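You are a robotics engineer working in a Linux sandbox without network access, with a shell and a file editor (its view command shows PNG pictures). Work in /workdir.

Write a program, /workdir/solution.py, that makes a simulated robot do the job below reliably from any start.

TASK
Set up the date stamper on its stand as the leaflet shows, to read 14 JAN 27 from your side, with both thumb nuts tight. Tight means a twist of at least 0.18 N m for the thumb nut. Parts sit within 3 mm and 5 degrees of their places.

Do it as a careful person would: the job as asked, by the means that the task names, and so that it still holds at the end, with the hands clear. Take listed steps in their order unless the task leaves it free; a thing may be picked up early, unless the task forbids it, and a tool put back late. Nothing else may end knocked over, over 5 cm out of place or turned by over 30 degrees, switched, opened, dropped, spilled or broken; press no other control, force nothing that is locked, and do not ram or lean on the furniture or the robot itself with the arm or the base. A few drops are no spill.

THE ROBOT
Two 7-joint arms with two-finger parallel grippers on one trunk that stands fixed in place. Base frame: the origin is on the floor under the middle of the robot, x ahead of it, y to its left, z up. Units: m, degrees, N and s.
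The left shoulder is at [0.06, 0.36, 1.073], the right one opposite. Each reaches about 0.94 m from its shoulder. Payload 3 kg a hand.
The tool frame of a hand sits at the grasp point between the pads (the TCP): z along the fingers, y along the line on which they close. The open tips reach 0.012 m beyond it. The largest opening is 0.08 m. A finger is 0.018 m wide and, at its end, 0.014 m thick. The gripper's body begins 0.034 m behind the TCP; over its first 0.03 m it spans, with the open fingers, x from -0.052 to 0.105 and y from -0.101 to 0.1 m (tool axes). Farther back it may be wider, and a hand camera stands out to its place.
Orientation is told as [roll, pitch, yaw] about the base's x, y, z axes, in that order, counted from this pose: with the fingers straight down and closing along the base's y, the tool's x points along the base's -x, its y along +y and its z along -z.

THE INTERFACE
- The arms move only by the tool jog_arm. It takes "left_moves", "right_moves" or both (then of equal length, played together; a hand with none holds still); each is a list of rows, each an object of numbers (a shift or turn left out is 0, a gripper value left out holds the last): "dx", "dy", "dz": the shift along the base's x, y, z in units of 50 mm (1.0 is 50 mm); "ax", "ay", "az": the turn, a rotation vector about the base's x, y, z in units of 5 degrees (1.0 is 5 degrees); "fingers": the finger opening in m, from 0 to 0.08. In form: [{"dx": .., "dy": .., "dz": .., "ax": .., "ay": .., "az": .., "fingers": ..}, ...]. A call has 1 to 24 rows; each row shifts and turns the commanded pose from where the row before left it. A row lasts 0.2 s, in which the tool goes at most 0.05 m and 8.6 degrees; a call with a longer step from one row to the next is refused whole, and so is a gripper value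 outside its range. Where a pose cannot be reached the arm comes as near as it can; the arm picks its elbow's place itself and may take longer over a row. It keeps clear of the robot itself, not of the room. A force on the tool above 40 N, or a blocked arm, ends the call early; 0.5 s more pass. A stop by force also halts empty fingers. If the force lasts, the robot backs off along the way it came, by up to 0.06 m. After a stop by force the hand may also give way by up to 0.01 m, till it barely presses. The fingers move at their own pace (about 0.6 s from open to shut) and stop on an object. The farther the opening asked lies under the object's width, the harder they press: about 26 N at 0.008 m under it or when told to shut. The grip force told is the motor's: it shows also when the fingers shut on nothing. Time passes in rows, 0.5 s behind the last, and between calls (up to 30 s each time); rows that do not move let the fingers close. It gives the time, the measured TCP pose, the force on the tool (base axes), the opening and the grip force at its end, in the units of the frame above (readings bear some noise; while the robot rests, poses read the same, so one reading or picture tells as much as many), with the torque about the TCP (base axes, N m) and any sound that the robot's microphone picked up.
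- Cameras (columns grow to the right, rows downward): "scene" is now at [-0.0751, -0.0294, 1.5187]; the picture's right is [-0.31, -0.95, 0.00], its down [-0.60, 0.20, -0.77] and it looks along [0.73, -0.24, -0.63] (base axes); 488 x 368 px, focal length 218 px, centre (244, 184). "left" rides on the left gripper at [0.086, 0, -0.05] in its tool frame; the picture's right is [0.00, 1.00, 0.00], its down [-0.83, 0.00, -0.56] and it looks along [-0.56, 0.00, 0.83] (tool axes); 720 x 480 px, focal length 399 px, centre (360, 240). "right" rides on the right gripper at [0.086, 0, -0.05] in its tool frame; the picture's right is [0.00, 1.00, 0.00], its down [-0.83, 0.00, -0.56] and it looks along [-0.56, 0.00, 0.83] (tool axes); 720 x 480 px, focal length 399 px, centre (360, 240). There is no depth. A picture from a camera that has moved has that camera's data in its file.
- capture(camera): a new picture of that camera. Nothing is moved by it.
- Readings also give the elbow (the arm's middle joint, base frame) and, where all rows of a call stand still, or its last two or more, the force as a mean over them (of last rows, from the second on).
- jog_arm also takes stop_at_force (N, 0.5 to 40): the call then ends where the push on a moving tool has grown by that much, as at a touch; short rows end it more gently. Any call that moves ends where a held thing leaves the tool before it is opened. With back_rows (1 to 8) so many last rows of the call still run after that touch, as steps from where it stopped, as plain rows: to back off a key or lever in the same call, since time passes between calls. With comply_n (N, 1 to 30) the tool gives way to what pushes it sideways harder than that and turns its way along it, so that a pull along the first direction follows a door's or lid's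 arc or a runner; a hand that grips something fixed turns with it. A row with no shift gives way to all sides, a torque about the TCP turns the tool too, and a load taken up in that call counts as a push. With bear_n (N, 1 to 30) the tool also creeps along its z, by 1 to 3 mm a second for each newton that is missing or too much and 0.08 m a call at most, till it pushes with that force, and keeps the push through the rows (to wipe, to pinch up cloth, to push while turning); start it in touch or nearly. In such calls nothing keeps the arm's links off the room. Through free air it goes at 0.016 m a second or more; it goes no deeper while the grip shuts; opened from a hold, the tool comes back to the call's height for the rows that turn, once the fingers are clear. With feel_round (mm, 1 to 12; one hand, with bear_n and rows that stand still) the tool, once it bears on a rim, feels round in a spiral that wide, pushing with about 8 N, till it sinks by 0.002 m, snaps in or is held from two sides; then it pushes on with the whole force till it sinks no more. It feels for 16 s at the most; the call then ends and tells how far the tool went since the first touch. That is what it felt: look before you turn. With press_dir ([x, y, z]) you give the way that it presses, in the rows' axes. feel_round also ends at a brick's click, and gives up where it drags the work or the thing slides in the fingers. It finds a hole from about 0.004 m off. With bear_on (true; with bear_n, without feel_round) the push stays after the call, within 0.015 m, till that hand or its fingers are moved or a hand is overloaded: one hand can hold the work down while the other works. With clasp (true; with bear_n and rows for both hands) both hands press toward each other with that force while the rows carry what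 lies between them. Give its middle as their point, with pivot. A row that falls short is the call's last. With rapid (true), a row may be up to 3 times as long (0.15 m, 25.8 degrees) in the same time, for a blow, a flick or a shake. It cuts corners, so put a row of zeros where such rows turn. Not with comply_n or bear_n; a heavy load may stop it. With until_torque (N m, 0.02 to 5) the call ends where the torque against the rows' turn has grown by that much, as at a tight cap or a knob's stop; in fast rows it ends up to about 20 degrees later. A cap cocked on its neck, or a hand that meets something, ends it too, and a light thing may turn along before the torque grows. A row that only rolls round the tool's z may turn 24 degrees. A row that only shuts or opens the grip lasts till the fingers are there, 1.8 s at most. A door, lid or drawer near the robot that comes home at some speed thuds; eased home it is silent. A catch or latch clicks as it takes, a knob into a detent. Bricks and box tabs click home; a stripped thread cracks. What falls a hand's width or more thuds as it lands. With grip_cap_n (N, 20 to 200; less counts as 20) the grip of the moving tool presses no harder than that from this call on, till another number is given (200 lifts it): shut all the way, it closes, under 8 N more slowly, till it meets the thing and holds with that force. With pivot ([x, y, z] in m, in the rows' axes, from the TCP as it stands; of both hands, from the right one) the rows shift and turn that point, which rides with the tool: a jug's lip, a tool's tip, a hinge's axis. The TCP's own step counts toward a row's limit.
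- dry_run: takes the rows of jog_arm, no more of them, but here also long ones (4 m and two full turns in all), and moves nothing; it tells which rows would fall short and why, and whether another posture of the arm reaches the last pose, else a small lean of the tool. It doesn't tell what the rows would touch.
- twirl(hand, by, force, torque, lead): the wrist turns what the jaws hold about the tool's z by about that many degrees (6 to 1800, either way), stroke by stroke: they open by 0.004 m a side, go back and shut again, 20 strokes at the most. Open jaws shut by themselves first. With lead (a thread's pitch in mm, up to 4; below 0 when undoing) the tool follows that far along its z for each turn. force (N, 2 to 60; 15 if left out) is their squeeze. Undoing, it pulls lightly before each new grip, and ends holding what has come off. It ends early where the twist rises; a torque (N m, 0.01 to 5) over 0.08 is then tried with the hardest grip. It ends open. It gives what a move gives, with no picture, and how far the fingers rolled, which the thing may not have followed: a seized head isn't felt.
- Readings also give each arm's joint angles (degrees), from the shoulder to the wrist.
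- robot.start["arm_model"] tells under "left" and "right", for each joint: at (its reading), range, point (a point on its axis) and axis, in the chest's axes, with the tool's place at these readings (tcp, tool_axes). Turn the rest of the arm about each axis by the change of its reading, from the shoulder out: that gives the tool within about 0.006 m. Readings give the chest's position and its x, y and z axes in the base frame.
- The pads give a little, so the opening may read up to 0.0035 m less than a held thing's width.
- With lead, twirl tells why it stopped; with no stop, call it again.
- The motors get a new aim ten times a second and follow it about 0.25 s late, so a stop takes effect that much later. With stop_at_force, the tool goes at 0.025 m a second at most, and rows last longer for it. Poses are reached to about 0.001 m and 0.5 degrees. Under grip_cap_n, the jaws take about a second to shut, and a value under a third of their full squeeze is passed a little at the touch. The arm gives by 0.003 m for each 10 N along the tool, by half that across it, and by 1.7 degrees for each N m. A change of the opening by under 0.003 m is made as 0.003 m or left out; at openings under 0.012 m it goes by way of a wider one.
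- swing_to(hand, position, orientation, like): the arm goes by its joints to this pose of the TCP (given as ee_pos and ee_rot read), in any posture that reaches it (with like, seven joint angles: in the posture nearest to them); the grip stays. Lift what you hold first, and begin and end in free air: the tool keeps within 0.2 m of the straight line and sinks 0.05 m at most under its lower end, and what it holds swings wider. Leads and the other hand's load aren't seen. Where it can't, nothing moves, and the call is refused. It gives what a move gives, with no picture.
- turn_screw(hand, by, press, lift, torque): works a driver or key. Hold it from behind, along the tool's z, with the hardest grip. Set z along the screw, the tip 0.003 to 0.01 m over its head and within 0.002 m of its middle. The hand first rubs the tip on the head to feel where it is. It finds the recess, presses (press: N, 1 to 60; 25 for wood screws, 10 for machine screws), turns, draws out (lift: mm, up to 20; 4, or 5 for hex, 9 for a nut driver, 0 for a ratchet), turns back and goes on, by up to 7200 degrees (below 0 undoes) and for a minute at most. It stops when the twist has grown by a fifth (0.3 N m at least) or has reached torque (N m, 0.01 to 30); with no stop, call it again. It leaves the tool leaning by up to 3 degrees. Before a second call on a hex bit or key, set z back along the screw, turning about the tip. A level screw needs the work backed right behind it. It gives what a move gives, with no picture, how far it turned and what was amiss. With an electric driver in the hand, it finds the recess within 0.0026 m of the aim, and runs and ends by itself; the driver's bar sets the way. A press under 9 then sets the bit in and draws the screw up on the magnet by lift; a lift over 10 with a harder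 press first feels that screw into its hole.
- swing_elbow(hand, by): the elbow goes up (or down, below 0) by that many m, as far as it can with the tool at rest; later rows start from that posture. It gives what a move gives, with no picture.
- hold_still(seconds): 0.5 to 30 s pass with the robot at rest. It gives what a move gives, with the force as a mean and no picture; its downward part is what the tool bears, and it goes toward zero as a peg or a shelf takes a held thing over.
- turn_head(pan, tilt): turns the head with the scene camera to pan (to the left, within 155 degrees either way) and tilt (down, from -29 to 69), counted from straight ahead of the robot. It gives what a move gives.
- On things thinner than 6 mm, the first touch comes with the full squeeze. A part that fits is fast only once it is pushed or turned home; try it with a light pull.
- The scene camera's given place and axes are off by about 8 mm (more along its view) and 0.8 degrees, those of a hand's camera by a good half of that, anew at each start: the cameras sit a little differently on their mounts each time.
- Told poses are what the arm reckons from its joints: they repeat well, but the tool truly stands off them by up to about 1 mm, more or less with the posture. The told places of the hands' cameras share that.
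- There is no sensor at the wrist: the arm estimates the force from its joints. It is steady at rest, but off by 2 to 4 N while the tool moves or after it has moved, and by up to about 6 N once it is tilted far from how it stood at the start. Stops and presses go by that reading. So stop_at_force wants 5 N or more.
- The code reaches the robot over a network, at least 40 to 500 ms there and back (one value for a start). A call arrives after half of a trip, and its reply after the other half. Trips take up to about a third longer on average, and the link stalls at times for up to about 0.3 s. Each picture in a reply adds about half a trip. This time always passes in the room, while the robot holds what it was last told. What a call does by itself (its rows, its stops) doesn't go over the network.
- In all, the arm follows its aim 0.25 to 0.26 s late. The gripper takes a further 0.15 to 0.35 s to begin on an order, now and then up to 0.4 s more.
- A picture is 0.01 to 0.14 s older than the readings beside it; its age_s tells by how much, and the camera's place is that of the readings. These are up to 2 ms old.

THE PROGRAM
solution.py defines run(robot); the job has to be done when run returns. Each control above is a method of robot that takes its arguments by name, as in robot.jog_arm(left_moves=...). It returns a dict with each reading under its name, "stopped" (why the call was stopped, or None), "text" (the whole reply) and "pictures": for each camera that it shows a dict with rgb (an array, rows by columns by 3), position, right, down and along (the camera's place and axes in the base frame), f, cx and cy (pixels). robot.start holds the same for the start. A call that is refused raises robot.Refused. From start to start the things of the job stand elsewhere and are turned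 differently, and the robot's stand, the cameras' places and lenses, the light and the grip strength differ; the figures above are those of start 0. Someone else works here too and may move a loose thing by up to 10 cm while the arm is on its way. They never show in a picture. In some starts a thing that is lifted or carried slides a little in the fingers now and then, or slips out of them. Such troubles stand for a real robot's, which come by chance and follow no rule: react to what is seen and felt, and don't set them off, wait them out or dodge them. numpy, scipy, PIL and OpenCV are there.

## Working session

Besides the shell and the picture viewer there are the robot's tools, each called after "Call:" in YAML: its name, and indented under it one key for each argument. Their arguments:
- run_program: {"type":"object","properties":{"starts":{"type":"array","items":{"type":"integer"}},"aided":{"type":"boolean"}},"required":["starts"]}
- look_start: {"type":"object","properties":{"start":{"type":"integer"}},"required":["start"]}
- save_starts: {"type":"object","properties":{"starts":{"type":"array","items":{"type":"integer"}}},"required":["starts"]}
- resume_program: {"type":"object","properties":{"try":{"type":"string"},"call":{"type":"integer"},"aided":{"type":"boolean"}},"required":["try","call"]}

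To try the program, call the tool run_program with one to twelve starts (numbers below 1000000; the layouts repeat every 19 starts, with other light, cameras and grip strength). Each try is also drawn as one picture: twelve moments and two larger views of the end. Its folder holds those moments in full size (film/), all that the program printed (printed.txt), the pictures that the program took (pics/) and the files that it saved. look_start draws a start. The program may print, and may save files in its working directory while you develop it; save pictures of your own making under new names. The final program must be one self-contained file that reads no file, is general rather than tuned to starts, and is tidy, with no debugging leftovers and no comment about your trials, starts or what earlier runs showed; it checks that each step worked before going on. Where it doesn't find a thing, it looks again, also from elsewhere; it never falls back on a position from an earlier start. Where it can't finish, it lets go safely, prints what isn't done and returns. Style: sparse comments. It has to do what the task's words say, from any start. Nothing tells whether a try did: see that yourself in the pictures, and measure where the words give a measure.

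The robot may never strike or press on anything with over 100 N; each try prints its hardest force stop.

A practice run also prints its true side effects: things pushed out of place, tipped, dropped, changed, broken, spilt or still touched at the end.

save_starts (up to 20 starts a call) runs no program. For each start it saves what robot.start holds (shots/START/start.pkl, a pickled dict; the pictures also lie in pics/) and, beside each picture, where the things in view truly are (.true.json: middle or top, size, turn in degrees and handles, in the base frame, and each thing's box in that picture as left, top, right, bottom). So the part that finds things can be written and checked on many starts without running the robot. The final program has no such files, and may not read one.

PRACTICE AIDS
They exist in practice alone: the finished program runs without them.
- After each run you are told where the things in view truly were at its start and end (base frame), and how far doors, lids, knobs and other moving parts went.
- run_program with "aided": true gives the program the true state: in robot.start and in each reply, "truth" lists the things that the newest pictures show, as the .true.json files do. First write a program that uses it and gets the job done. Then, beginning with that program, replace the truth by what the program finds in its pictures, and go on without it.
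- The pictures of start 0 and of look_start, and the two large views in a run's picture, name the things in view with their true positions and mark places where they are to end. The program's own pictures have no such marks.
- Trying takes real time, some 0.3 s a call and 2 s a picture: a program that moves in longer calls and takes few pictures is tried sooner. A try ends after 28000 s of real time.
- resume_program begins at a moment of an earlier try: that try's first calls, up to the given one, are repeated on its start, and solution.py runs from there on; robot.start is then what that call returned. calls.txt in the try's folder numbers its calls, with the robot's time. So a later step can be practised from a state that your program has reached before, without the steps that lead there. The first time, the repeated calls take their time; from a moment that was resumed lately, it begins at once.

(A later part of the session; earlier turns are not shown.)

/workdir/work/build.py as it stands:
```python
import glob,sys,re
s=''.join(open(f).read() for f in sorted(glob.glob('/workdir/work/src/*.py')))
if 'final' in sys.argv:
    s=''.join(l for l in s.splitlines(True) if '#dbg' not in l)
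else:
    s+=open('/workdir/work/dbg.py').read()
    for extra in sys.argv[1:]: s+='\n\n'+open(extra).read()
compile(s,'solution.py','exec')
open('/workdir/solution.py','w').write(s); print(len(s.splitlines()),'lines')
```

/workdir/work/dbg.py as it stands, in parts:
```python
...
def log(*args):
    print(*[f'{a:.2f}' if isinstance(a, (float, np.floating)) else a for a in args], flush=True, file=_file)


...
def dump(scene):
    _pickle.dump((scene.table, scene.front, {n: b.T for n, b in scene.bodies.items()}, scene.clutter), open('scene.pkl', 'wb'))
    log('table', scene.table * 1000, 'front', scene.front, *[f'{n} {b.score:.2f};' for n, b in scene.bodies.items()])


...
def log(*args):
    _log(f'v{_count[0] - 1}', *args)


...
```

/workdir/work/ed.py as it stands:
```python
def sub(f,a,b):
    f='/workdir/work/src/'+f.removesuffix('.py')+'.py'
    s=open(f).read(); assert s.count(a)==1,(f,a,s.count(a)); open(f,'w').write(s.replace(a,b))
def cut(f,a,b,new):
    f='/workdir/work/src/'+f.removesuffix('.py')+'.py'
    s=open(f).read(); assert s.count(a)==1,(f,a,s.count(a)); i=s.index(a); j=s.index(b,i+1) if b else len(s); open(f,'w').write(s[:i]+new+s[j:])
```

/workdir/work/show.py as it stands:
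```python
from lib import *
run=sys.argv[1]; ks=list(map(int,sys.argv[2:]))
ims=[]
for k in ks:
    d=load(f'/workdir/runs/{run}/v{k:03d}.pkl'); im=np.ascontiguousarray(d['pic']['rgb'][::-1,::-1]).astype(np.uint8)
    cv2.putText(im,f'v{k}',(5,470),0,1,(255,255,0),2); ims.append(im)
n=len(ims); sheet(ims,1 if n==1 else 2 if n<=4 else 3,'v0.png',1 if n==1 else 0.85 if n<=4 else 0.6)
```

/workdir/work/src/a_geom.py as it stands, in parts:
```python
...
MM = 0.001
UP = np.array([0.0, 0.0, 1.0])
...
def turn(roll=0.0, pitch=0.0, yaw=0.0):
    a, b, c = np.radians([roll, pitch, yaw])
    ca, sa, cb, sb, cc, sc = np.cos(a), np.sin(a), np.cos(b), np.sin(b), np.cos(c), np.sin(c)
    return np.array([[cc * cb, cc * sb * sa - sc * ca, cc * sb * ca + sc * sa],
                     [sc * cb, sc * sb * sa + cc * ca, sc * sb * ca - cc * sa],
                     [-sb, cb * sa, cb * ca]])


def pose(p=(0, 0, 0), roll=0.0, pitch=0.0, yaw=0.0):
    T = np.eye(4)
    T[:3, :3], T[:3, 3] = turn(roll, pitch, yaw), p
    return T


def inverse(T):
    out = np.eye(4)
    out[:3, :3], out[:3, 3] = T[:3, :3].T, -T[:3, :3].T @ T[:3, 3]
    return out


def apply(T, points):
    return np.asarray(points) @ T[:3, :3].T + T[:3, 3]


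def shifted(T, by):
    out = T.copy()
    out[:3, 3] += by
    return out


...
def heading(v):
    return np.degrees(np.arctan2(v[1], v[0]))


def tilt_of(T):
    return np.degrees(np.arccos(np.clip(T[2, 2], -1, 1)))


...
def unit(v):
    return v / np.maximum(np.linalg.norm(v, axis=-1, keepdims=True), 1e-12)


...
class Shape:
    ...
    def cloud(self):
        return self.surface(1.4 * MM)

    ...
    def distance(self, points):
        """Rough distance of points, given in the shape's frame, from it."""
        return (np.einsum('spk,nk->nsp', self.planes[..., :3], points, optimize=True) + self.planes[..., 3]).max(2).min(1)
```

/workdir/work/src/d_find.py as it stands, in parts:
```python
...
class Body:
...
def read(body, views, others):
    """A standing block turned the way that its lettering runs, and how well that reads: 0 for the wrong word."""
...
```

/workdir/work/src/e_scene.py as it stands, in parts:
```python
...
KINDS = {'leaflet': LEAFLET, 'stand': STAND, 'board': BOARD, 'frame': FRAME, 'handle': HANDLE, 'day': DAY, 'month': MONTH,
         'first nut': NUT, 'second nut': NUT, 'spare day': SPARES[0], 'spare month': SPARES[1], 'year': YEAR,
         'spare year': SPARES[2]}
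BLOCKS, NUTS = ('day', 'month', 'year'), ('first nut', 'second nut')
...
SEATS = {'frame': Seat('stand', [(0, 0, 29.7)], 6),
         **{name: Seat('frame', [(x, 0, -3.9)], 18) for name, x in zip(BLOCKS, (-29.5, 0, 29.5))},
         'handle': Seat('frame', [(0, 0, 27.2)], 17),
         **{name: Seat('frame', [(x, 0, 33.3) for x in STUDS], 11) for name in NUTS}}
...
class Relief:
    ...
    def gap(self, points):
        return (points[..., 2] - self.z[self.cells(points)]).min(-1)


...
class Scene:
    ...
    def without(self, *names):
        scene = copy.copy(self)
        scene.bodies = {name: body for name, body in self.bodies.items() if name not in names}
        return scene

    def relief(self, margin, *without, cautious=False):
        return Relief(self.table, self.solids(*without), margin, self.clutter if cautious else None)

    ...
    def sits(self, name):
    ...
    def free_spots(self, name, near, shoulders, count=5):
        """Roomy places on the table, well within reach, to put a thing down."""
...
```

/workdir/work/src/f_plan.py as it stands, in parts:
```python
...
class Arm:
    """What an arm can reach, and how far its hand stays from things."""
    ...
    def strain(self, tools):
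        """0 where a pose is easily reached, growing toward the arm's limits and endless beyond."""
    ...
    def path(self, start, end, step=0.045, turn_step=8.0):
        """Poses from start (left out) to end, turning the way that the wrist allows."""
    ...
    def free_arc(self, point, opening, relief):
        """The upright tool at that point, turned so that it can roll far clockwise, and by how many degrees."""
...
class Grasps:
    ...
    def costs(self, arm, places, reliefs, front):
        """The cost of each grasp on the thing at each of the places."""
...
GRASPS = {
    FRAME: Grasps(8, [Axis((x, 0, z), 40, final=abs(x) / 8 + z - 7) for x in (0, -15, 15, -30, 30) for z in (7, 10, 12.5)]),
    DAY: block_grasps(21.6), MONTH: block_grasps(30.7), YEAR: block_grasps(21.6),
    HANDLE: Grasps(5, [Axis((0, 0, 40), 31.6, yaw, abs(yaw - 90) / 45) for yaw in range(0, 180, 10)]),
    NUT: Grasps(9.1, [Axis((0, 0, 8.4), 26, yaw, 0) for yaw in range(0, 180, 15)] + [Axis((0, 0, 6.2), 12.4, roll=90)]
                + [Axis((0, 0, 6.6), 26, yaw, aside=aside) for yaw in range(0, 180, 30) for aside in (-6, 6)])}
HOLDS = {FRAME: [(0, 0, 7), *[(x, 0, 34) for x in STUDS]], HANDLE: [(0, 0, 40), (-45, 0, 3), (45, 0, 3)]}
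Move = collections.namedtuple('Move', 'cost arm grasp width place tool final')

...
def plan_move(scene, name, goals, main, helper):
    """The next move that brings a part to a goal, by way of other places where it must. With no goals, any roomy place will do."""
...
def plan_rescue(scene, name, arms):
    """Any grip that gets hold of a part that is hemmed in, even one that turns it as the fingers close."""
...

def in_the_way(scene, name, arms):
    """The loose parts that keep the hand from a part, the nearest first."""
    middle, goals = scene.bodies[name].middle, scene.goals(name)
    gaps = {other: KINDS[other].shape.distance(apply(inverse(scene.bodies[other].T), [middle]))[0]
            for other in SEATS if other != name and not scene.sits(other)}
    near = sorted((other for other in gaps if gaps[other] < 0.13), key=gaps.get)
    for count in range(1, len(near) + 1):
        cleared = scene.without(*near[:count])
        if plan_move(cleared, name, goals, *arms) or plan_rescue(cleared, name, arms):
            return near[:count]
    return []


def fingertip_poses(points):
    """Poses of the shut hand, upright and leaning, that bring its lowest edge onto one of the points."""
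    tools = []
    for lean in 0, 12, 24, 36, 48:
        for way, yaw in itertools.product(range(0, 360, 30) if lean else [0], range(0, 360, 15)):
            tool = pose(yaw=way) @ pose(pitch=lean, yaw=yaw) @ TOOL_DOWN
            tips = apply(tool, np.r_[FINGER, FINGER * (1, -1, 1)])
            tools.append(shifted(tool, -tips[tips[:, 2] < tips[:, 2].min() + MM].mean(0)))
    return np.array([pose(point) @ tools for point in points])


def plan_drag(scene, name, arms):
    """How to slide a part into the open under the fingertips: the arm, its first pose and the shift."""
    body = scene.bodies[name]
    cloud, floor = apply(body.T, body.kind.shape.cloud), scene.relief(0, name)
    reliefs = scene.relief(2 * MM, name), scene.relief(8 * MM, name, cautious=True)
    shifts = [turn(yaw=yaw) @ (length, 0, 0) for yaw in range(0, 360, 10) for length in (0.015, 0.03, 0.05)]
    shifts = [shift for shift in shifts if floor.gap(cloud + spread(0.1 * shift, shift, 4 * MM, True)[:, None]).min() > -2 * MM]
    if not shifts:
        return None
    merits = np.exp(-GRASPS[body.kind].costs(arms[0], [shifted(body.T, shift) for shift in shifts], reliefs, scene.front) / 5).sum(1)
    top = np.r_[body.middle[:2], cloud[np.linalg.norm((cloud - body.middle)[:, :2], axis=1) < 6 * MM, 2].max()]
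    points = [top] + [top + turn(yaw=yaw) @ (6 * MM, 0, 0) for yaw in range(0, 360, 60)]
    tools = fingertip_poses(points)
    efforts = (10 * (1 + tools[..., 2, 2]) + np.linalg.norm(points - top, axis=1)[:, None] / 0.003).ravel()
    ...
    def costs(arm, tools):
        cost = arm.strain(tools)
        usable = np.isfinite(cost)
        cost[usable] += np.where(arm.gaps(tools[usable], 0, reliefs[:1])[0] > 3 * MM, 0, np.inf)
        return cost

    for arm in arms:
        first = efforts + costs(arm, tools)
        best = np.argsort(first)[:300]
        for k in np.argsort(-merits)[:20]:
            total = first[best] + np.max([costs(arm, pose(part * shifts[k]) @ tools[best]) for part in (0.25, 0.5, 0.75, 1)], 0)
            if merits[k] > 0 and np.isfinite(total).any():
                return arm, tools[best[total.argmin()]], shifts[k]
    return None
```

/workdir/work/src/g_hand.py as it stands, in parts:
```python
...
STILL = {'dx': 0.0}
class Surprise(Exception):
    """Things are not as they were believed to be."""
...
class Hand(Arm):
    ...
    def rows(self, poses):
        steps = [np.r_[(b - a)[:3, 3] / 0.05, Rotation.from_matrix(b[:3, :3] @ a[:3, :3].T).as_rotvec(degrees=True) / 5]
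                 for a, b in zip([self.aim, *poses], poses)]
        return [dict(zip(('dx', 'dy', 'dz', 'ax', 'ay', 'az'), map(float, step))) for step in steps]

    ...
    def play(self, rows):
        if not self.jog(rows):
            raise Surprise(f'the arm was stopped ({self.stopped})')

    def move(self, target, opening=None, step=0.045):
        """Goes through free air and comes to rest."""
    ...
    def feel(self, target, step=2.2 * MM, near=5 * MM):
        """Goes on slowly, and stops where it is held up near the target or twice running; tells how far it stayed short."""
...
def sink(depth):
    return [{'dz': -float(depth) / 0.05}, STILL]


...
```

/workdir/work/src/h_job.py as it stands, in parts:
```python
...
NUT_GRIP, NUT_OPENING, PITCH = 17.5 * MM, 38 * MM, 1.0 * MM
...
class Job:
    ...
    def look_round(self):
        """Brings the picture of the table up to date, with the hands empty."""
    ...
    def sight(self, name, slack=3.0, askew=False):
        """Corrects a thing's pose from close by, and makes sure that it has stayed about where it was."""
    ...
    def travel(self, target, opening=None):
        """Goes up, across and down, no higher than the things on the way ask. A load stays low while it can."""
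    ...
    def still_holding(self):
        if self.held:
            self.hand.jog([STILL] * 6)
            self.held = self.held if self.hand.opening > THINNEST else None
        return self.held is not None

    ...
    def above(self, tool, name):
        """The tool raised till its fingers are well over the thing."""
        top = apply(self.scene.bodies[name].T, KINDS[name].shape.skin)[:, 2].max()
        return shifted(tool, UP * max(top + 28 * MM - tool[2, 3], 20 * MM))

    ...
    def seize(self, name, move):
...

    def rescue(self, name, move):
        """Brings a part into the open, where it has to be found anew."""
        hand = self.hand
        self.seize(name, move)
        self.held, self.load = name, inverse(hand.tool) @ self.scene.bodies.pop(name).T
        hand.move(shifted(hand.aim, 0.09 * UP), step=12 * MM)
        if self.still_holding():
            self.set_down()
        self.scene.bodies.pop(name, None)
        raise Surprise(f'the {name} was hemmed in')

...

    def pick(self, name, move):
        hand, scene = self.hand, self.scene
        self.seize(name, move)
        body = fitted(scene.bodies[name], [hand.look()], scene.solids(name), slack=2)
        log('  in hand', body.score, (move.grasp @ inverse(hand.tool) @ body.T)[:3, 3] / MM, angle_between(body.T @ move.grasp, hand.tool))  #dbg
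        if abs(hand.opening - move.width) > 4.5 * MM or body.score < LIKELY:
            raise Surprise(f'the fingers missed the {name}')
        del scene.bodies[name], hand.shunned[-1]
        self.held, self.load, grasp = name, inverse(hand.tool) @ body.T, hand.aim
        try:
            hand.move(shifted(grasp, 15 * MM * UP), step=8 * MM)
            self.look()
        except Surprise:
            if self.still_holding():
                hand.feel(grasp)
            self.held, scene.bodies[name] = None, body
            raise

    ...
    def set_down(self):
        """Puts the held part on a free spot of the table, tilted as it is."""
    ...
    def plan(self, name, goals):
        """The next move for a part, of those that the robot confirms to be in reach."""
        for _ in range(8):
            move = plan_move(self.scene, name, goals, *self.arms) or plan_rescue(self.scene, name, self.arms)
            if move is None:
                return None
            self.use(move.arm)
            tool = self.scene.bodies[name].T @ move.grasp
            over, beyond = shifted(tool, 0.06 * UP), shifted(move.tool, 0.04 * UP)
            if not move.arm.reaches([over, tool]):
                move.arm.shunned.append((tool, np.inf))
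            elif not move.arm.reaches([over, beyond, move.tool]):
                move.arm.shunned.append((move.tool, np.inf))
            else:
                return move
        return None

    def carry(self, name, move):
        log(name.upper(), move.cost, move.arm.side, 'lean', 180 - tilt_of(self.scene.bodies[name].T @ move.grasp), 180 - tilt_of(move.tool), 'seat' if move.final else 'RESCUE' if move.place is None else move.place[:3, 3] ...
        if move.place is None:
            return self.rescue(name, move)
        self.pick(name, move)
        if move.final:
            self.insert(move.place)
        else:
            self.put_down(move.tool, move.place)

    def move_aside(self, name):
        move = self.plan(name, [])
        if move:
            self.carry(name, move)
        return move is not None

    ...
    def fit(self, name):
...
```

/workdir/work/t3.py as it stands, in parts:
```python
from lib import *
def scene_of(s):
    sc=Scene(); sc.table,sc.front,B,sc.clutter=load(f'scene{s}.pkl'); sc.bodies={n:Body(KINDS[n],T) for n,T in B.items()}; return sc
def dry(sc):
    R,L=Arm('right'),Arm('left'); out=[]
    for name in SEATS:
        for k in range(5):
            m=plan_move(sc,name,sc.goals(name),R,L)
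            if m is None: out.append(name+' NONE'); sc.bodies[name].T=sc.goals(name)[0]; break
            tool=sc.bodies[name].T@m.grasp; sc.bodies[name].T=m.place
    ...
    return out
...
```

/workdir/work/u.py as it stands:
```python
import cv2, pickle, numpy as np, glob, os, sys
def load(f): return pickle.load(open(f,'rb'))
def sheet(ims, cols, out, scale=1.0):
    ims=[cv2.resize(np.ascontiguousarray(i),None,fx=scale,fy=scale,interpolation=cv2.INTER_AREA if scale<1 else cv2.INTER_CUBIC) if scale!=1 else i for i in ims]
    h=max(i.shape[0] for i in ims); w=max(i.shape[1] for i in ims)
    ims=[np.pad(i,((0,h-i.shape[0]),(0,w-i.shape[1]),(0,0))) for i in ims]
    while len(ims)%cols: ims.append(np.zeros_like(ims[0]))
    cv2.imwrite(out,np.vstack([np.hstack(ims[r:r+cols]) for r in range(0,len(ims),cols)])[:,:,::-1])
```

```bash
cd /workdir/work; grep "touch\|press\|dragged\|short\|felt" ../runs/044_start92/log.txt | cut -c1-150; python3 - <<'E'
from ed import *
sub('f_plan','''    """How to slide a part into the open under the fingertips: the arm, its first pose and the shift."""''','''    """A way to slide a part into the open under the shut fingertips, where they find no room beside it."""''')
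sub('f_plan','for length in (0.015, 0.03, 0.05)]','for length in (0.015, 0.03, 0.05, 0.07)]')
sub('f_plan','''                return arm, tools[best[total.argmin()]], shifts[k]
    return None
''','''                tool = tools[best[total.argmin()]]
                return Move(total.min(), arm, inverse(body.T) @ tool, 0, None, shifted(tool, shifts[k]), False)
    return None


def plan_any(scene, name, goals, arms):
    return plan_move(scene, name, goals, *arms) or plan_rescue(scene, name, arms) or plan_drag(scene, name, arms)


def in_the_way(scene, name, arms):
    """The loose parts that keep the hand from a part, the nearest first."""
    middle, goals = scene.bodies[name].middle, scene.goals(name)
    gaps = {other: KINDS[other].shape.distance(apply(inverse(scene.bodies[other].T), [middle]))[0]
            for other in SEATS if other != name and not scene.sits(other)}
    near = sorted((other for other in gaps if gaps[other] < 0.13), key=gaps.get)
    return next((near[:n + 1] for n in range(len(near)) if plan_any(scene.without(*near[:n + 1]), name, goals, arms)), [])
''')
s=open('src/f_plan.py').read(); i=s.index('def in_the_way'); j=s.index('def fingertip_poses'); open('src/f_plan.py','w').write(s[:i]+s[j:])
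sub('f_plan','''Move = collections.namedtuple(''','''# A move without a place only brings a part into the open; one without a width drags it there.
Move = collections.namedtuple(''')
sub('h_job','plan_move(self.scene, name, goals, *self.arms) or plan_rescue(self.scene, name, self.arms)','plan_any(self.scene, name, goals, self.arms)')
cut('h_job','    def rescue(self','    def pick(self','''    def lift_out(self, name, move):
        hand = self.hand
        self.seize(name, move)
        self.held, self.load = name, inverse(hand.tool) @ self.scene.bodies.pop(name).T
        hand.move(shifted(hand.aim, 0.09 * UP), step=12 * MM)
        if self.still_holding():
            self.set_down()

    def drag_out(self, name, move):
        hand, body = self.hand, self.scene.bodies[name]
        tool = body.T @ move.grasp
        shift = (move.tool - tool)[:3, 3]
        hand.shunned.append((tool, 4))
        self.travel(self.above(tool, name), 0.03)
        self.sight(name, askew=tilt_of(body.T) > 3)
        tool = shifted(tool, self.scene.bodies[name].middle - body.middle)
        hand.move(shifted(tool, 8 * MM * UP), 0.0, 8 * MM)
        hand.feel(shifted(tool, -5 * MM * UP), MM)
        log('  touch', (hand.tool - tool)[:3, 3] / MM, hand.force)  #dbg
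        hand.aim = shifted(hand.tool, -MM * UP)
        hand.play(sink(MM) + hand.rows(hand.path(hand.aim, shifted(hand.aim, shift), 3 * MM)) + [STILL] * 2)
        log('  dragged', (hand.tool - tool)[:3, 3] / MM, hand.force)  #dbg

''')
sub('h_job','''        if move.place is None:
            return self.rescue(name, move)
''','''        if move.place is None:
            (self.lift_out if move.width else self.drag_out)(name, move)
            self.scene.bodies.pop(name, None)
            raise Surprise(f'the {name} was hemmed in, and has to be found anew')
''')
E
sed -n '/def plan_rescue/,$p' src/f_plan.py | grep -n "^def "; grep -n "def feel" -A12 src/g_hand.py | head -5
```

```text
v8   felt [ 0.35 -0.73  6.28] [-0.9 -1.9  2.2]
v8   felt [ 0.25 -0.23  6.18] [-0.6 -0.9  2.9]
v8   touch [ 0.25 -0.23  1.18] [-0.6 -0.9  2.9]
v8   press [ 0.45 -0.13  0.98] [-1.1 -0.5  3.8]
v8   dragged [  8.95 -49.33   0.98] [-1.3 -0.5  3.4]
v17   felt [1.15 0.4  5.38] [ 0.4 -1.7  1.2]
v17   felt [1.15 0.3  5.48] [-1.  -1.5  1.1]
v17   touch [1.15 0.3  0.48] [-1.  -1.5  1.1]
v17   press [1.25 0.3  0.38] [-1.2 -1.6  3.4]
v17   dragged [ -7.25 -48.6    0.28] [-0.4  1.8  4.7]
v26   felt [ 0.85 -0.06  5.49] [-0.6 -0.8  2.3]
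v26   felt [0.45 0.34 5.49] [ 0.  -1.1  2.8]
v26   touch [0.45 0.34 0.49] [ 0.  -1.1  2.8]
v26   press [ 0.05 -0.16  0.29] [-0.2 -1.4  4.7]
v26   dragged [  7.75 -12.96   0.39] [-2.   0.5  3.9]
v26   short by [-0.8 -1.  -1. ] 0.38 [-19.5, 18.9, -1.8, 108.3, -3.9, 63.9, -19.5] [-0.4 -0.6  2.4]
1:def plan_rescue(scene, name, arms):
23:def fingertip_poses(points):
34:def plan_drag(scene, name, arms):
67:def plan_any(scene, name, goals, arms):
71:def in_the_way(scene, name, arms):
78:    def feel(self, target, step=2.2 * MM, near=5 * MM):
79-        """Goes on slowly, and stops where it is held up near the target or twice running; tells how far it stayed short."""
80-        for _ in range(2):
81-            if self.jog(self.rows(self.path(self.aim, target, step)) + [STILL] * 2, stop_at_force=7):
82-                break
```

```bash
cd /workdir/work; python3 - <<'E'
from ed import *
sub('h_job','''        hand.aim = shifted(hand.tool, -MM * UP)
        hand.play(sink(MM) + hand.rows(''','''        hand.play(sink(1.3 * MM) + hand.rows(''')
E
cat > t22.py <<'E'
from t3 import *
import pickle
F=[f for k in sys.argv[1:] for f in pickle.load(open(f'fails{k}.pkl','rb')) if f[2]=='NONE']
arms=Arm('right'),Arm('left')
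for k,(s,name,r,B) in enumerate(F):
    sc=scene_of(s); sc.bodies={n:Body(KINDS[n],T) for n,T in B.items()}
    t=time.time(); m=plan_drag(sc,name,arms); t=time.time()-t
    if m is None: print(k,name,'none',t,in_the_way(sc,name,arms)); continue
    arm,tool=m.arm,m.tool; shift=(tool-sc.bodies[name].T@m.grasp)[:3,3]; sc.bodies[name].T=shifted(sc.bodies[name].T,shift)
    print(k,s,name,arm.side,'z',tool[:3,2],'y',tool[:3,1],shift/MM,f'{t:.1f}s', 'move' if plan_move(sc,name,sc.goals(name),*arms) else 'rescue' if plan_rescue(sc,name,arms) else 'NONE')
E
python3 t22.py 1 2; cat > exp4.py <<'E'
def before(job):
    job.work = lambda: None
    job.look_round()
    for name, lean, rolled in ('first nut', 48, 0), ('day', 36, 0), ('month', 24, 1), ('second nut', 12, 1), ('year', 48, 0), ('day', 24, 1), ('handle', 0, 0), ('frame', 0, 0):
        b = job.scene.bodies[name]
        m = plan_drag(job.scene, name, [job.right])
        if m is None:
            print(name, 'no plan'); continue
        arm, tool = m.arm, b.T @ m.grasp
        shift = (m.tool - tool)[:3, 3]
        if lean:
            top = apply(b.T, b.kind.shape.cloud)[:, 2].max()
            T = fingertip_poses([np.r_[b.middle[:2], top]])[0]
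            r = job.scene.relief(3 * MM, name)
            ok = [t for t in T if abs(180 - tilt_of(t) - lean) < 2 and (abs(t[2, 1]) > 0.15) == rolled and arm.strain(t[None])[0] < 1
                  and arm.gaps(np.array([t, shifted(t, shift / 2), shifted(t, shift)]), 0, [r]).min() > 0.003]
            if not ok:
                print(name, 'no such lean'); continue
            tool = ok[len(ok) // 2]
            m = m._replace(grasp=inverse(b.T) @ tool, tool=shifted(tool, shift))
        try:
            job.carry(name, m)
        except Surprise as s:
            log(s)
        job.look_round()
        a = job.scene.bodies[name]
        print(name, 'lean', round(180 - tilt_of(tool)), 'tilt', round(tilt_of(b.T)), round(tilt_of(a.T)), 'asked', (shift / MM).round(), 'went', ((a.middle - b.middle) / MM).round())
E
python3 build.py exp4.py
```

```text
0 2 month right z [ 0.  0. -1.] y [0. 1. 0.] [ 0. 70.  0.] 0.6s move
1 day none 1.1625659465789795 ['year']
2 11 second nut right z [-0.  0. -1.] y [-0.71 -0.71  0.  ] [-23.94 -65.78   0.  ] 3.4s move
3 8 second nut right z [ 0.53  0.53 -0.67] y [ 0.71 -0.71  0.  ] [-60.62 -35.     0.  ] 2.7s move
4 18 first nut right z [ 0.  0. -1.] y [-0.71  0.71  0.  ] [-35.   -60.62   0.  ] 3.5s move
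5 6 first nut right z [ 0.72 -0.19 -0.67] y [-0.26 -0.97  0.  ] [-60.62 -35.     0.  ] 4.4s move
6 9 year right z [ 0.59  0.   -0.81] y [ 0. -1.  0.] [-60.62  35.    -0.  ] 0.3s move
7 10 second nut right z [ 0.  0. -1.] y [0. 1. 0.] [ -0. -70.   0.] 2.7s move
8 2 year right z [ 0.  0. -1.] y [-0.5   0.87  0.  ] [ 0. 50.  0.] 0.6s move
9 9 first nut right z [ 0.  0. -1.] y [-0.87  0.5   0.  ] [-23.94 -65.78   0.  ] 3.2s move
10 4 month right z [ 0.  0. -1.] y [0. 1. 0.] [-49.24   8.68   0.  ] 0.6s move
11 18 month right z [ 0.59 -0.   -0.81] y [-0. -1.  0.] [-49.24  -8.68   0.  ] 0.3s move
12 4 year right z [ 0.  0. -1.] y [0. 1. 0.] [-12.16 -68.94   0.  ] 0.4s move
13 16 first nut right z [ 0.  0. -1.] y [-1.  0.  0.] [-23.94 -65.78   0.  ] 3.0s move
14 9 day right z [ 0.  0. -1.] y [0. 1. 0.] [15.   25.98  0.  ] 0.5s move
1875 lines
```

Call:
resume_program:
  try: "043_start91"
  call: 1

```text
start 91: the program crashed; ended at 228 s after 98 calls; force stops 0; side effects: none; picture: runs/045_start91/film.png
truly, at the start (base frame, m): stamp stand middle [0.768, -0.326, 0.747], turned -90.0 degrees; type frame middle [0.6, -0.367, 0.752], turned -91.0 degrees; month block middle [0.855, 0.009, 0.745], turned 9.0 degrees; day block middle [0.781, -0.166, 0.745], turned 146.0 degrees; year block middle [0.661, -0.251, 0.745], turned -59.0 degrees; stamp handle middle [0.692, -0.635, 0.757], turned 89.0 degrees; thumb nut middle [0.679, -0.373, 0.736], turned 9.0 degrees; thumb nut middle [0.769, -0.49, 0.736], turned -19.0 degrees; year block middle [0.672, -0.04, 0.753], turned -90.0 degrees; month block middle [0.727, -0.095, 0.753], turned -90.0 degrees; day block middle [0.672, -0.15, 0.753], turned -90.0 degrees; type board middle [0.7,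 -0.095, 0.734], turned -90.0 degrees; pressing arm middle [0.625, 0.196, 0.751], turned -90.0 degrees; timer knob middle [0.74, 0.12, 0.738], turned -55.0 degrees; hinge pin middle [0.749, 0.21, 0.755], turned -90.0 degrees; pin rest middle [0.749, 0.21, 0.743], turned -90.0 degrees
truly, at the end (base frame, m): stamp stand middle [0.768, -0.326, 0.747], turned -90.0 degrees; type frame middle [0.6, -0.367, 0.752], turned -91.0 degrees; month block middle [0.855, 0.009, 0.745], turned 9.0 degrees; day block middle [0.766, -0.192, 0.745], turned 146.0 degrees; year block middle [0.66, -0.251, 0.745], turned -58.0 degrees; stamp handle middle [0.705, -0.566, 0.757], turned 89.0 degrees; thumb nut middle [0.679, -0.373, 0.736], turned 9.0 degrees; thumb nut middle [0.769, -0.49, 0.736], turned -19.0 degrees; leaflet middle [0.937, -0.331, 0.863], turned -92.0 degrees; day block middle [0.672, -0.15, 0.753], turned -90.0 degrees; month block middle [0.727, -0.095, 0.753], turned -90.0 degrees; heating strip middle [0.62, 0.455, 0.748], turned -90.0 degrees; type board middle [0.7, -0.095, 0.734], turned -90.0 degrees; strip rest middle [0.62, 0.455, 0.738], turned -90.0 degrees; year block middle [0.672, -0.04, 0.753], turned -90.0 degrees; insulating bar middle [0.615, 0.665, 0.736], turned -90.0 degrees
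first nut no such lean
day lean 36 tilt 0 0 asked [-15. -26.   0.] went [-16. -26.   0.]
month no such lean
second nut no such lean
year lean 48 tilt 0 0 asked [15. -3. -0.] went [-1. -0.  0.]
day no such lean
handle lean 0 tilt 0 0 asked [12. 69.  0.] went [13. 69.  0.]
Traceback (most recent call last):
  File "solution.py", line 1787, in run
    before(job)  #dbg
    ~~~~~~^^^^^
  File "solution.py", line 1854, in before
    m = plan_drag(job.scene, name, [job.right])
  File "solution.py", line 1136, in plan_drag
    top = np.r_[body.middle[:2], cloud[np.linalg.norm((cloud - body.middle)[:, :2], axis=1) < 6 * MM, 2].max()]
                                 ~~~~~~~~~~~~~~~~~~~~~~~~~~~~~~~~~~~~~~~~~~~~~~~~~~~~~~~~~~~~~~~~~~~~~~~~~~~^^
ValueError: zero-size array to reduction operation maximum which has no identity
```

```bash
cd /workdir/work; grep "touch\|press\|dragged\|short\|felt\|STOP\|^v[0-9]* [A-Z][A-Z]" ../runs/045_start91/log.txt | cut -c1-170; python3 show.py 045_start91 8 17
```

```text
v7 DAY 0.00 right lean 36.00 36.00 RESCUE
v7   short by [ 1.19 -1.11  1.37] 0.18 [7.4, 47.2, 3.9, 93.9, -68.6, 8.7, -105.0] [ 0.  -0.3 -0.3]
v8   felt [-0.09  0.79  5.44] [ 0.8 -0.6  1.2]
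v8   felt [-0.49 -0.31  5.74] [ 0.6 -1.2  1.8]
v8   touch [-0.49 -0.31  0.74] [ 0.6 -1.2  1.8]
v8   dragged [-14.69 -25.21   0.44] [1.6 0.3 5.4]
v16 YEAR 0.00 right lean 48.00 48.00 RESCUE
v16   short by [-1.36  0.04 -1.59] 0.25 [-27.8, 35.0, 35.9, 121.6, -144.1, 26.1, -46.1] [ 0.4 -0.4  1.2]
v17   felt [0.6  0.28 5.16] [-0.6 -0.8  1.7]
v17   felt [0.3  0.48 5.16] [0.1 0.1 1.8]
v17   touch [0.3  0.48 0.16] [0.1 0.1 1.8]
v17   dragged [14.8  -2.22 -0.74] [0.6 0.3 4.3]
v17   short by [1.6 1.4 0. ] 0.31 [-50.0, 22.4, 32.2, 107.1, -16.8, 66.6, -10.0] [ 1.  -0.5  0.2]
v22   short by [ 0.4 -0.9  1.7] 0.10 [-27.7, 33.4, 37.1, 92.0, -22.0, 62.2, 15.2] [ 1.8 -0.4  0.7]
v25 HANDLE 0.00 right lean 0.00 0.00 RESCUE
v26   felt [ 0.61 -0.36  6.11] [ 1.4 -1.8  0.5]
v26   felt [-0.19  0.04  5.91] [ 1.5 -0.5  0.7]
v26   touch [-0.19  0.04  0.91] [ 1.5 -0.5  0.7]
v26   dragged [12.51 69.84  0.81] [-0.1 -2.   2.6]
```

```bash
cd /workdir/work; python3 - <<'E'
from ed import *
sub('f_plan','''    top = np.r_[body.middle[:2], cloud[np.linalg.norm((cloud - body.middle)[:, :2], axis=1) < 6 * MM, 2].max()]
''','''    top = cloud[np.argmax(cloud[:, 2] - 0.8 * np.linalg.norm((cloud - body.middle)[:, :2], axis=1))]
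''')
E
python3 t22.py 1 2 | cut -c1-130;  python3 - <<'E'
from t3 import *
sc=scene_of(3); arms=Arm('right'),Arm('left')
for n in SEATS:
    m=plan_drag(sc,n,arms); print(n, m and ((sc.bodies[n].T@m.grasp)[:3,3]-sc.bodies[n].middle)/MM, m and m.tool[:3,2])
E
python3 build.py
```

```text
0 2 month right z [ 0.  0. -1.] y [0. 1. 0.] [ 0. 70.  0.] 0.6s move
1 day none 1.0289430618286133 ['year']
2 11 second nut right z [-0.  0. -1.] y [-0.71 -0.71  0.  ] [-23.94 -65.78   0.  ] 3.1s move
3 8 second nut right z [ 0.53  0.53 -0.67] y [ 0.71 -0.71  0.  ] [-60.62 -35.     0.  ] 2.7s move
4 18 first nut right z [ 0.  0. -1.] y [-0.71  0.71  0.  ] [-35.   -60.62   0.  ] 3.2s move
5 6 first nut right z [ 0.72 -0.19 -0.67] y [-0.26 -0.97  0.  ] [-60.62 -35.     0.  ] 3.8s move
6 9 year right z [ 0.59  0.   -0.81] y [ 0. -1.  0.] [-60.62  35.    -0.  ] 0.3s move
7 10 second nut right z [ 0.  0. -1.] y [0. 1. 0.] [ -0. -70.   0.] 2.4s move
8 2 year right z [ 0.  0. -1.] y [-0.5   0.87  0.  ] [ 0. 50.  0.] 0.5s move
9 9 first nut right z [ 0.  0. -1.] y [-0.87  0.5   0.  ] [-23.94 -65.78   0.  ] 3.0s move
10 4 month right z [ 0. -0. -1.] y [0.26 0.97 0.  ] [-49.24   8.68   0.  ] 0.5s move
11 18 month right z [ 0.59 -0.   -0.81] y [-0. -1.  0.] [-49.24  -8.68   0.  ] 0.3s move
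12 4 year right z [ 0.  0. -1.] y [0. 1. 0.] [-12.16 -68.94   0.  ] 0.4s move
13 16 first nut right z [ 0.  0. -1.] y [-1.  0.  0.] [-23.94 -65.78   0.  ] 2.8s move
14 9 day right z [ 0.  0. -1.] y [0. 1. 0.] [15.   25.98  0.  ] 0.5s move
frame [-8.36 -0.58  4.  ] [ 0.  0. -1.]
day [ 0.35  0.6  27.5 ] [ 0.  0. -1.]
month [-0.55  0.42 27.5 ] [ 0.  0. -1.]
year [ 3.66 -0.68 30.33] [ 0.41 -0.   -0.91]
handle [-0.    0.   38.85] [ 0.  0. -1.]
first nut [ 0.   0.  18.2] [ 0.  0. -1.]
second nut [-0.   0.  18.2] [ 0.  0. -1.]
1846 lines
```

Call:
resume_program:
  try: "043_start90"
  call: 59

```text
start 90: the program ran to its end; ended at 1122 s after 637 calls; force stops 0; side effects: none; picture: runs/046_start90/film.png
truly, at the start (base frame, m): stamp stand middle [0.756, -0.347, 0.747], turned -98.0 degrees; type frame middle [0.635, -0.381, 0.752], turned 118.0 degrees; month block middle [0.603, -0.062, 0.745], turned 9.0 degrees; day block middle [0.836, -0.016, 0.745], turned -11.0 degrees; year block middle [0.8, -0.194, 0.745], turned 137.0 degrees; stamp handle middle [0.634, -0.537, 0.757], turned -40.0 degrees; thumb nut middle [0.603, -0.219, 0.736], turned 19.0 degrees; thumb nut middle [0.688, -0.657, 0.736], turned -53.0 degrees; pressing arm middle [0.625, 0.196, 0.751], turned -90.0 degrees; year block middle [0.672, -0.04, 0.753], turned -90.0 degrees; timer knob middle [0.74, 0.12, 0.738], turned -55.0 degrees; day block middle [0.672, -0.15, 0.753], turned -90.0 degrees; type board middle [0.7, -0.095, 0.734], turned -90.0 degrees; month block middle [0.727, -0.095, 0.753], turned -90.0 degrees; hinge pin middle [0.749, 0.21, 0.755], turned -90.0 degrees; pin rest middle [0.749, 0.21, 0.743], turned -90.0 degrees
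truly, at the end (base frame, m): stamp stand middle [0.756, -0.347, 0.747], turned -98.0 degrees; type frame middle [0.756, -0.347, 0.782], turned -98.0 degrees; month block middle [0.756, -0.347, 0.771], turned -98.0 degrees; day block middle [0.76, -0.317, 0.771], turned -98.0 degrees; year block middle [0.752, -0.376, 0.771], turned -98.0 degrees; stamp handle middle [0.757, -0.347, 0.814], turned 82.0 degrees; thumb nut middle [0.748, -0.406, 0.799], turned -87.0 degrees; thumb nut middle [0.764, -0.287, 0.799], turned 48.0 degrees; heating strip middle [0.62, 0.455, 0.748], turned -90.0 degrees; strip rest middle [0.62, 0.455, 0.738], turned -90.0 degrees; insulating bar middle [0.615, 0.665, 0.736], turned -90.0 degrees; pressing arm middle [0.625, 0.196, 0.751], turned -90.0 degrees; sealing machine body middle [0.76, 0.41, 0.781], turned -90.0 degrees
Trouble: the day was hemmed in, and has to be found anew
Trouble: the arm was stopped (stopped in row 4 (right hand): the held thing left the tool; the commanded pose is now the measured one)
The stamper is set up, and both nuts are tight.
```

```bash
cd /workdir/work; cat > exp4.py <<'E'
def plan_drag(*a):
    return None


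def before(job):
    def assemble():
        job.fit('frame'); job.fit('day')
    job.assemble = assemble
E
python3 build.py exp4.py; cat > t24.py <<'E'
from t3 import *
import pickle
def log(*a): pass
seed=int(sys.argv[1]); rng=np.random.default_rng(seed); arms=Arm('right'),Arm('left'); fails=[]; t0=time.time(); cnt=collections.Counter()
def whole(sc):
    for name in SEATS:
        fut=sc.without()
        for e in itertools.takewhile(lambda p:p!=name,SEATS): fut.bodies[e]=Body(KINDS[e],fut.goals(e)[0])
        if plan_move(fut,name,fut.goals(name),*arms) is None:
            m=plan_any(sc,name,[],arms)
            if m and m.place is not None: sc.bodies[name]=Body(KINDS[name],m.place)
            elif m:
                sp=sc.free_spots(name,sc.bodies[name].middle,[m.arm.shoulder])
                sc.bodies[name]=Body(KINDS[name],pose((*sp[0],sc.table),yaw=90))
    for name in SEATS:
        if plan_move(sc,name,sc.goals(name),*arms) is None:
            g=GRASPS[KINDS[name]]; there=g.costs(arms[0],sc.goals(name),(sc.relief(2*MM,name),sc.relief(8*MM,name,cautious=True)),sc.front)+g.final
            if not np.isfinite(there).any(): return name+' goal'
            if plan_any(sc,name,sc.goals(name),arms) is None: return name+' take'
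        sc.bodies[name]=Body(KINDS[name],sc.goals(name)[0])
    for name in NUTS:
        if arms[0].free_arc(sc.bodies[name].T[:3,3]+NUT_GRIP*UP,NUT_OPENING,sc.relief(8*MM,name,cautious=True))[1]<30: return 'arc'
    return 'ok'
while time.time()-t0<float(sys.argv[2]):
    s=rng.integers(19); sc=scene_of(s); name='stand' if seed%2 else list(SEATS)[rng.integers(7)]
    kind=KINDS[name]
    for _ in range(60):
        a=rng.uniform(0,360); sh=turn(yaw=a)@(rng.uniform(0.03,0.1),0,0)
        T=shifted(sc.bodies[name].T@pose(yaw=rng.uniform(-15,15)),sh); T[2,3]=sc.table
        pts=apply(T,kind.shape.cloud)
        if sc.relief(6*MM,name).gap(pts)>-0.001 and pts[:,0].min()>sc.front+0.01: break
    else: continue
    sc.bodies[name]=Body(kind,T); B={n:b.T for n,b in sc.bodies.items()}
    r=whole(sc)
    if r!='ok':
        print(s,name,r,(apply(T,kind.shape.middle)/MM).round(),round(heading(T[:,0])),(sh/MM).round(),flush=True); fails.append((s,name,'NONE',B))
    cnt[r]+=1
print(cnt); pickle.dump(fails,open(f'fails{seed}.pkl','wb'))
E
(OMP_NUM_THREADS=1 OPENBLAS_NUM_THREADS=1 python3 t24.py 3 300 > a.txt 2>&1 &); OMP_NUM_THREADS=1 OPENBLAS_NUM_THREADS=1 python3 t24.py 4 300 > b.txt 2>&1; sleep 25; cat a.txt b.txt
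```

```text
1856 lines
1 stand frame goal [ 794. -385.  747.] 91 [ 26. -54.   0.]
0 stand frame goal [ 770. -370.  747.] 92 [ 27. -38.   0.]
0 stand frame goal [ 777. -299.  747.] 90 [34. 33.  0.]
8 stand year goal [ 766. -380.  747.] 99 [ 33. -17.   0.]
Counter({'ok': 23, 'frame goal': 3, 'year goal': 1})
Counter({'ok': 35})
```

Call:
resume_program:
  try: "043_start90"
  call: 59

```text
start 90: the program ran to its end; ended at 259 s after 73 calls; force stops 0; side effects: none; picture: runs/047_start90/film.png
truly, at the start (base frame, m): stamp stand middle [0.756, -0.347, 0.747], turned -98.0 degrees; type frame middle [0.635, -0.381, 0.752], turned 118.0 degrees; month block middle [0.603, -0.062, 0.745], turned 9.0 degrees; day block middle [0.836, -0.016, 0.745], turned -11.0 degrees; year block middle [0.8, -0.194, 0.745], turned 137.0 degrees; stamp handle middle [0.634, -0.537, 0.757], turned -40.0 degrees; thumb nut middle [0.603, -0.219, 0.736], turned 19.0 degrees; thumb nut middle [0.688, -0.657, 0.736], turned -53.0 degrees; pressing arm middle [0.625, 0.196, 0.751], turned -90.0 degrees; year block middle [0.672, -0.04, 0.753], turned -90.0 degrees; timer knob middle [0.74, 0.12, 0.738], turned -55.0 degrees; day block middle [0.672, -0.15, 0.753], turned -90.0 degrees; type board middle [0.7, -0.095, 0.734], turned -90.0 degrees; month block middle [0.727, -0.095, 0.753], turned -90.0 degrees; hinge pin middle [0.749, 0.21, 0.755], turned -90.0 degrees; pin rest middle [0.749, 0.21, 0.743], turned -90.0 degrees
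truly, at the end (base frame, m): stamp stand middle [0.756, -0.347, 0.747], turned -98.0 degrees; type frame middle [0.756, -0.347, 0.782], turned -98.0 degrees; month block middle [0.603, -0.062, 0.745], turned 9.0 degrees; day block middle [0.805, -0.16, 0.74], turned -97.0 degrees; year block middle [0.8, -0.194, 0.745], turned 137.0 degrees; stamp handle middle [0.634, -0.537, 0.757], turned -40.0 degrees; thumb nut middle [0.603, -0.219, 0.736], turned 19.0 degrees; thumb nut middle [0.688, -0.657, 0.736], turned -53.0 degrees; heating strip middle [0.62, 0.455, 0.748], turned -90.0 degrees; strip rest middle [0.62, 0.455, 0.738], turned -90.0 degrees; insulating bar middle [0.615, 0.665, 0.736], turned -90.0 degrees; pressing arm middle [0.625, 0.196, 0.751], turned -90.0 degrees; sealing machine body middle [0.76, 0.41, 0.781], turned -90.0 degrees
Trouble: there is no way to take the day to its place
Trouble: there is no way to take the day to its place
Trouble: there is no way to take the day to its place
Trouble: there is no way to take the day to its place
Not done: the day is not seated; the month is not seated; the year is not seated; the handle is not seated; the first nut is not seated; the second nut is not seated; the first nut is not tight; the second nut is not tight
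```

```bash
cd /workdir/runs; grep -H "is not where\|has moved\|has left" 0[2-4]*/printed.txt | grep -v "^02[0-3]" | sed 's/printed.txt:Trouble: //' | tr '\n' ';' | cut -c1-3000; echo; cd ../work; python3 - <<'E'
from lib import *
import pickle
def log(*a): pass
sc=Scene(); sc.table,sc.front,B,sc.clutter=pickle.load(open('/workdir/runs/047_start90/scene.pkl','rb')); sc.bodies={n:Body(KINDS[n],T) for n,T in B.items()}
arms=Arm('right'),Arm('left'); w=sc.without('year')
print(bool(plan_move(w,'day',sc.goals('day'),*arms)),bool(plan_rescue(w,'day',arms)),bool(plan_move(sc,'year',[],*arms)),bool(plan_rescue(sc,'year',arms)),bool(plan_move(sc.without('day'),'year',[],*arms)))
for s in range(19):
    _,_,B,_=load(f'scene{s}.pkl'); L=B['leaflet']; st=B['stand']
    c=apply(st,KINDS['stand'].shape.skin); l=apply(L,[(-0.21,0,0),(0.21,0,0)]); d=unit(l[1]-l[0]); n=np.array([-d[1],d[0],0]); n*=np.sign(n[0])
    print(s,(st[:2,3]/MM).round(),round(heading(st[:,0])),'gap',round(((l[0]-c)@n).min()/MM),end=' | ')
E
```

```text
024_start23/printed.txt:Looking again: the first nut is not where it was;024_start34/printed.txt:Looking again: the year is not where it was;024_start34/printed.txt:Looking again: the year is not where it was;024_start34/printed.txt:Looking again: the year is not where it was;024_start34/printed.txt:Looking again: the year is not where it was;024_start34/printed.txt:Looking again: the year is not where it was;024_start34/printed.txt:Looking again: the year is not where it was;024_start36/printed.txt:Looking again: the day is not where it was;024_start37/printed.txt:Looking again: the month is not where it was;025_start41/printed.txt:Looking again: the month has moved;025_start51/printed.txt:Looking again: the month is not where it was;026_start39/printed.txt:Looking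 again: the second nut is not where it was;026_start57/printed.txt:Looking again: the day is not where it was;026_start58/printed.txt:Looking again: the year has left its place;026_start58/printed.txt:Looking again: the handle is not where it was;027_start65/printed.txt:Looking again: the month is not where it was;027_start65/printed.txt:Looking again: the second nut is not where it was;027_start66/printed.txt:Looking again: the first nut is not where it was;028_start44/printed.txt:Looking again: the month is not where it was;028_start68/printed.txt:Looking again: the stand is not where it was;028_start69/printed.txt:Looking again: the day is not where it was;029_start72/the month is not where it was;029_start72/the handle is not where it was;029_start73/the first nut is not where it was;029_start75/the handle is not where it was;029_start76/the first nut is not where it was;030_start78/the month is not where it was;030_start82/the day is not where it was;040_start83/the first nut is not where it was;042_start63/the day is not where it was;042_start63/the day has moved;

True True False False True
0 [ 744. -332.] 87 gap 41 | 1 [ 768. -331.] 83 gap 25 | 2 [ 771. -296.] 90 gap 28 | 3 [ 744. -316.] 86 gap 51 | 4 [ 734. -314.] 78 gap 30 | 5 [ 767. -354.] 92 gap 22 | 6 [ 740. -374.] 110 gap 22 | 7 [ 737. -357.] 103 gap 45 | 8 [ 733. -363.] 110 gap 25 | 9 [ 771. -292.] 85 gap 21 | 10 [ 731. -310.] 107 gap 38 | 11 [ 738. -348.] 113 gap 33 | 12 [ 819. -374.] 96 gap 19 | 13 [ 673. -343.] 98 gap 115 | 14 [ 756. -347.] 82 gap 30 | 15 [ 768. -327.] 90 gap 31 | 16 [ 750. -353.] 93 gap 22 | 17 [ 673. -435.] 83 gap 76 | 18 [ 776. -298.] 88 gap 19 | 
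```

```bash
cd /workdir/work; cat > exp4.py <<'E'
def before(job):
    def assemble():
        for name in 'year', 'first nut', 'handle', 'day':
            a = job.scene.bodies[name].middle
            print(name, job.move_aside(name), ((job.scene.bodies[name].middle - a) / MM).round())
    job.assemble = assemble
E
python3 build.py exp4.py
```

```text
1854 lines
```

Call:
resume_program:
  try: "043_start92"
  call: 1

```text
start 92: the program ran to its end; ended at 284 s after 199 calls; force stops 0; side effects: none; picture: runs/048_start92/film.png
truly, at the start (base frame, m): stamp stand middle [0.751, -0.354, 0.747], turned -87.0 degrees; type frame middle [0.64, -0.333, 0.752], turned 114.0 degrees; month block middle [0.713, 0.037, 0.753], turned 99.0 degrees; day block middle [0.747, -0.159, 0.745], turned 179.0 degrees; year block middle [0.69, -0.176, 0.745], turned -54.0 degrees; stamp handle middle [0.913, -0.577, 0.757], turned -118.0 degrees; thumb nut middle [0.625, -0.476, 0.736], turned -84.0 degrees; thumb nut middle [0.708, -0.523, 0.736], turned -63.0 degrees; year block middle [0.665, 0.003, 0.753], turned -82.0 degrees; pressing arm middle [0.625, 0.196, 0.751], turned -90.0 degrees; day block middle [0.681, -0.106, 0.753], turned -82.0 degrees; month block middle [0.727, -0.043, 0.753], turned -82.0 degrees; type board middle [0.7, -0.047, 0.734], turned -82.0 degrees; timer knob middle [0.74, 0.12, 0.738], turned -55.0 degrees; hinge pin middle [0.749, 0.21, 0.755], turned -90.0 degrees; pin rest middle [0.749, 0.21, 0.743], turned -90.0 degrees
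truly, at the end (base frame, m): stamp stand middle [0.751, -0.354, 0.747], turned -87.0 degrees; type frame middle [0.64, -0.333, 0.752], turned 114.0 degrees; month block middle [0.713, 0.037, 0.753], turned 99.0 degrees; day block middle [0.757, -0.179, 0.745], turned 0.0 degrees; year block middle [0.711, -0.523, 0.745], turned 0.0 degrees; stamp handle middle [0.664, -0.631, 0.757], turned 180.0 degrees; thumb nut middle [0.625, -0.476, 0.736], turned -84.0 degrees; thumb nut middle [0.766, -0.494, 0.736], turned -76.0 degrees; heating strip middle [0.62, 0.455, 0.748], turned -90.0 degrees; strip rest middle [0.62, 0.455, 0.738], turned -90.0 degrees; insulating bar middle [0.615, 0.665, 0.736], turned -90.0 degrees; pressing arm middle [0.625, 0.196, 0.751], turned -90.0 degrees; sealing machine body middle [0.76, 0.41, 0.781], turned -90.0 degrees
year True [  83. -334.    0.]
first nut True [ 57. -43.   0.]
handle True [-184.  -89.   -0.]
Trouble: the day is not where it was
year True [-63. -12.   0.]
first nut True [ 1. 72.  0.]
handle True [-64.  36.  -0.]
day True [93. 22.  0.]
Not done: the frame is not seated; the day is not seated; the month is not seated; the year is not seated; the handle is not seated; the first nut is not seated; the second nut is not seated; the first nut is not tight; the second nut is not tight
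```

```bash
cd /workdir/work; cp -r src bak/src_g; python3 build.py
```

```text
1846 lines
```

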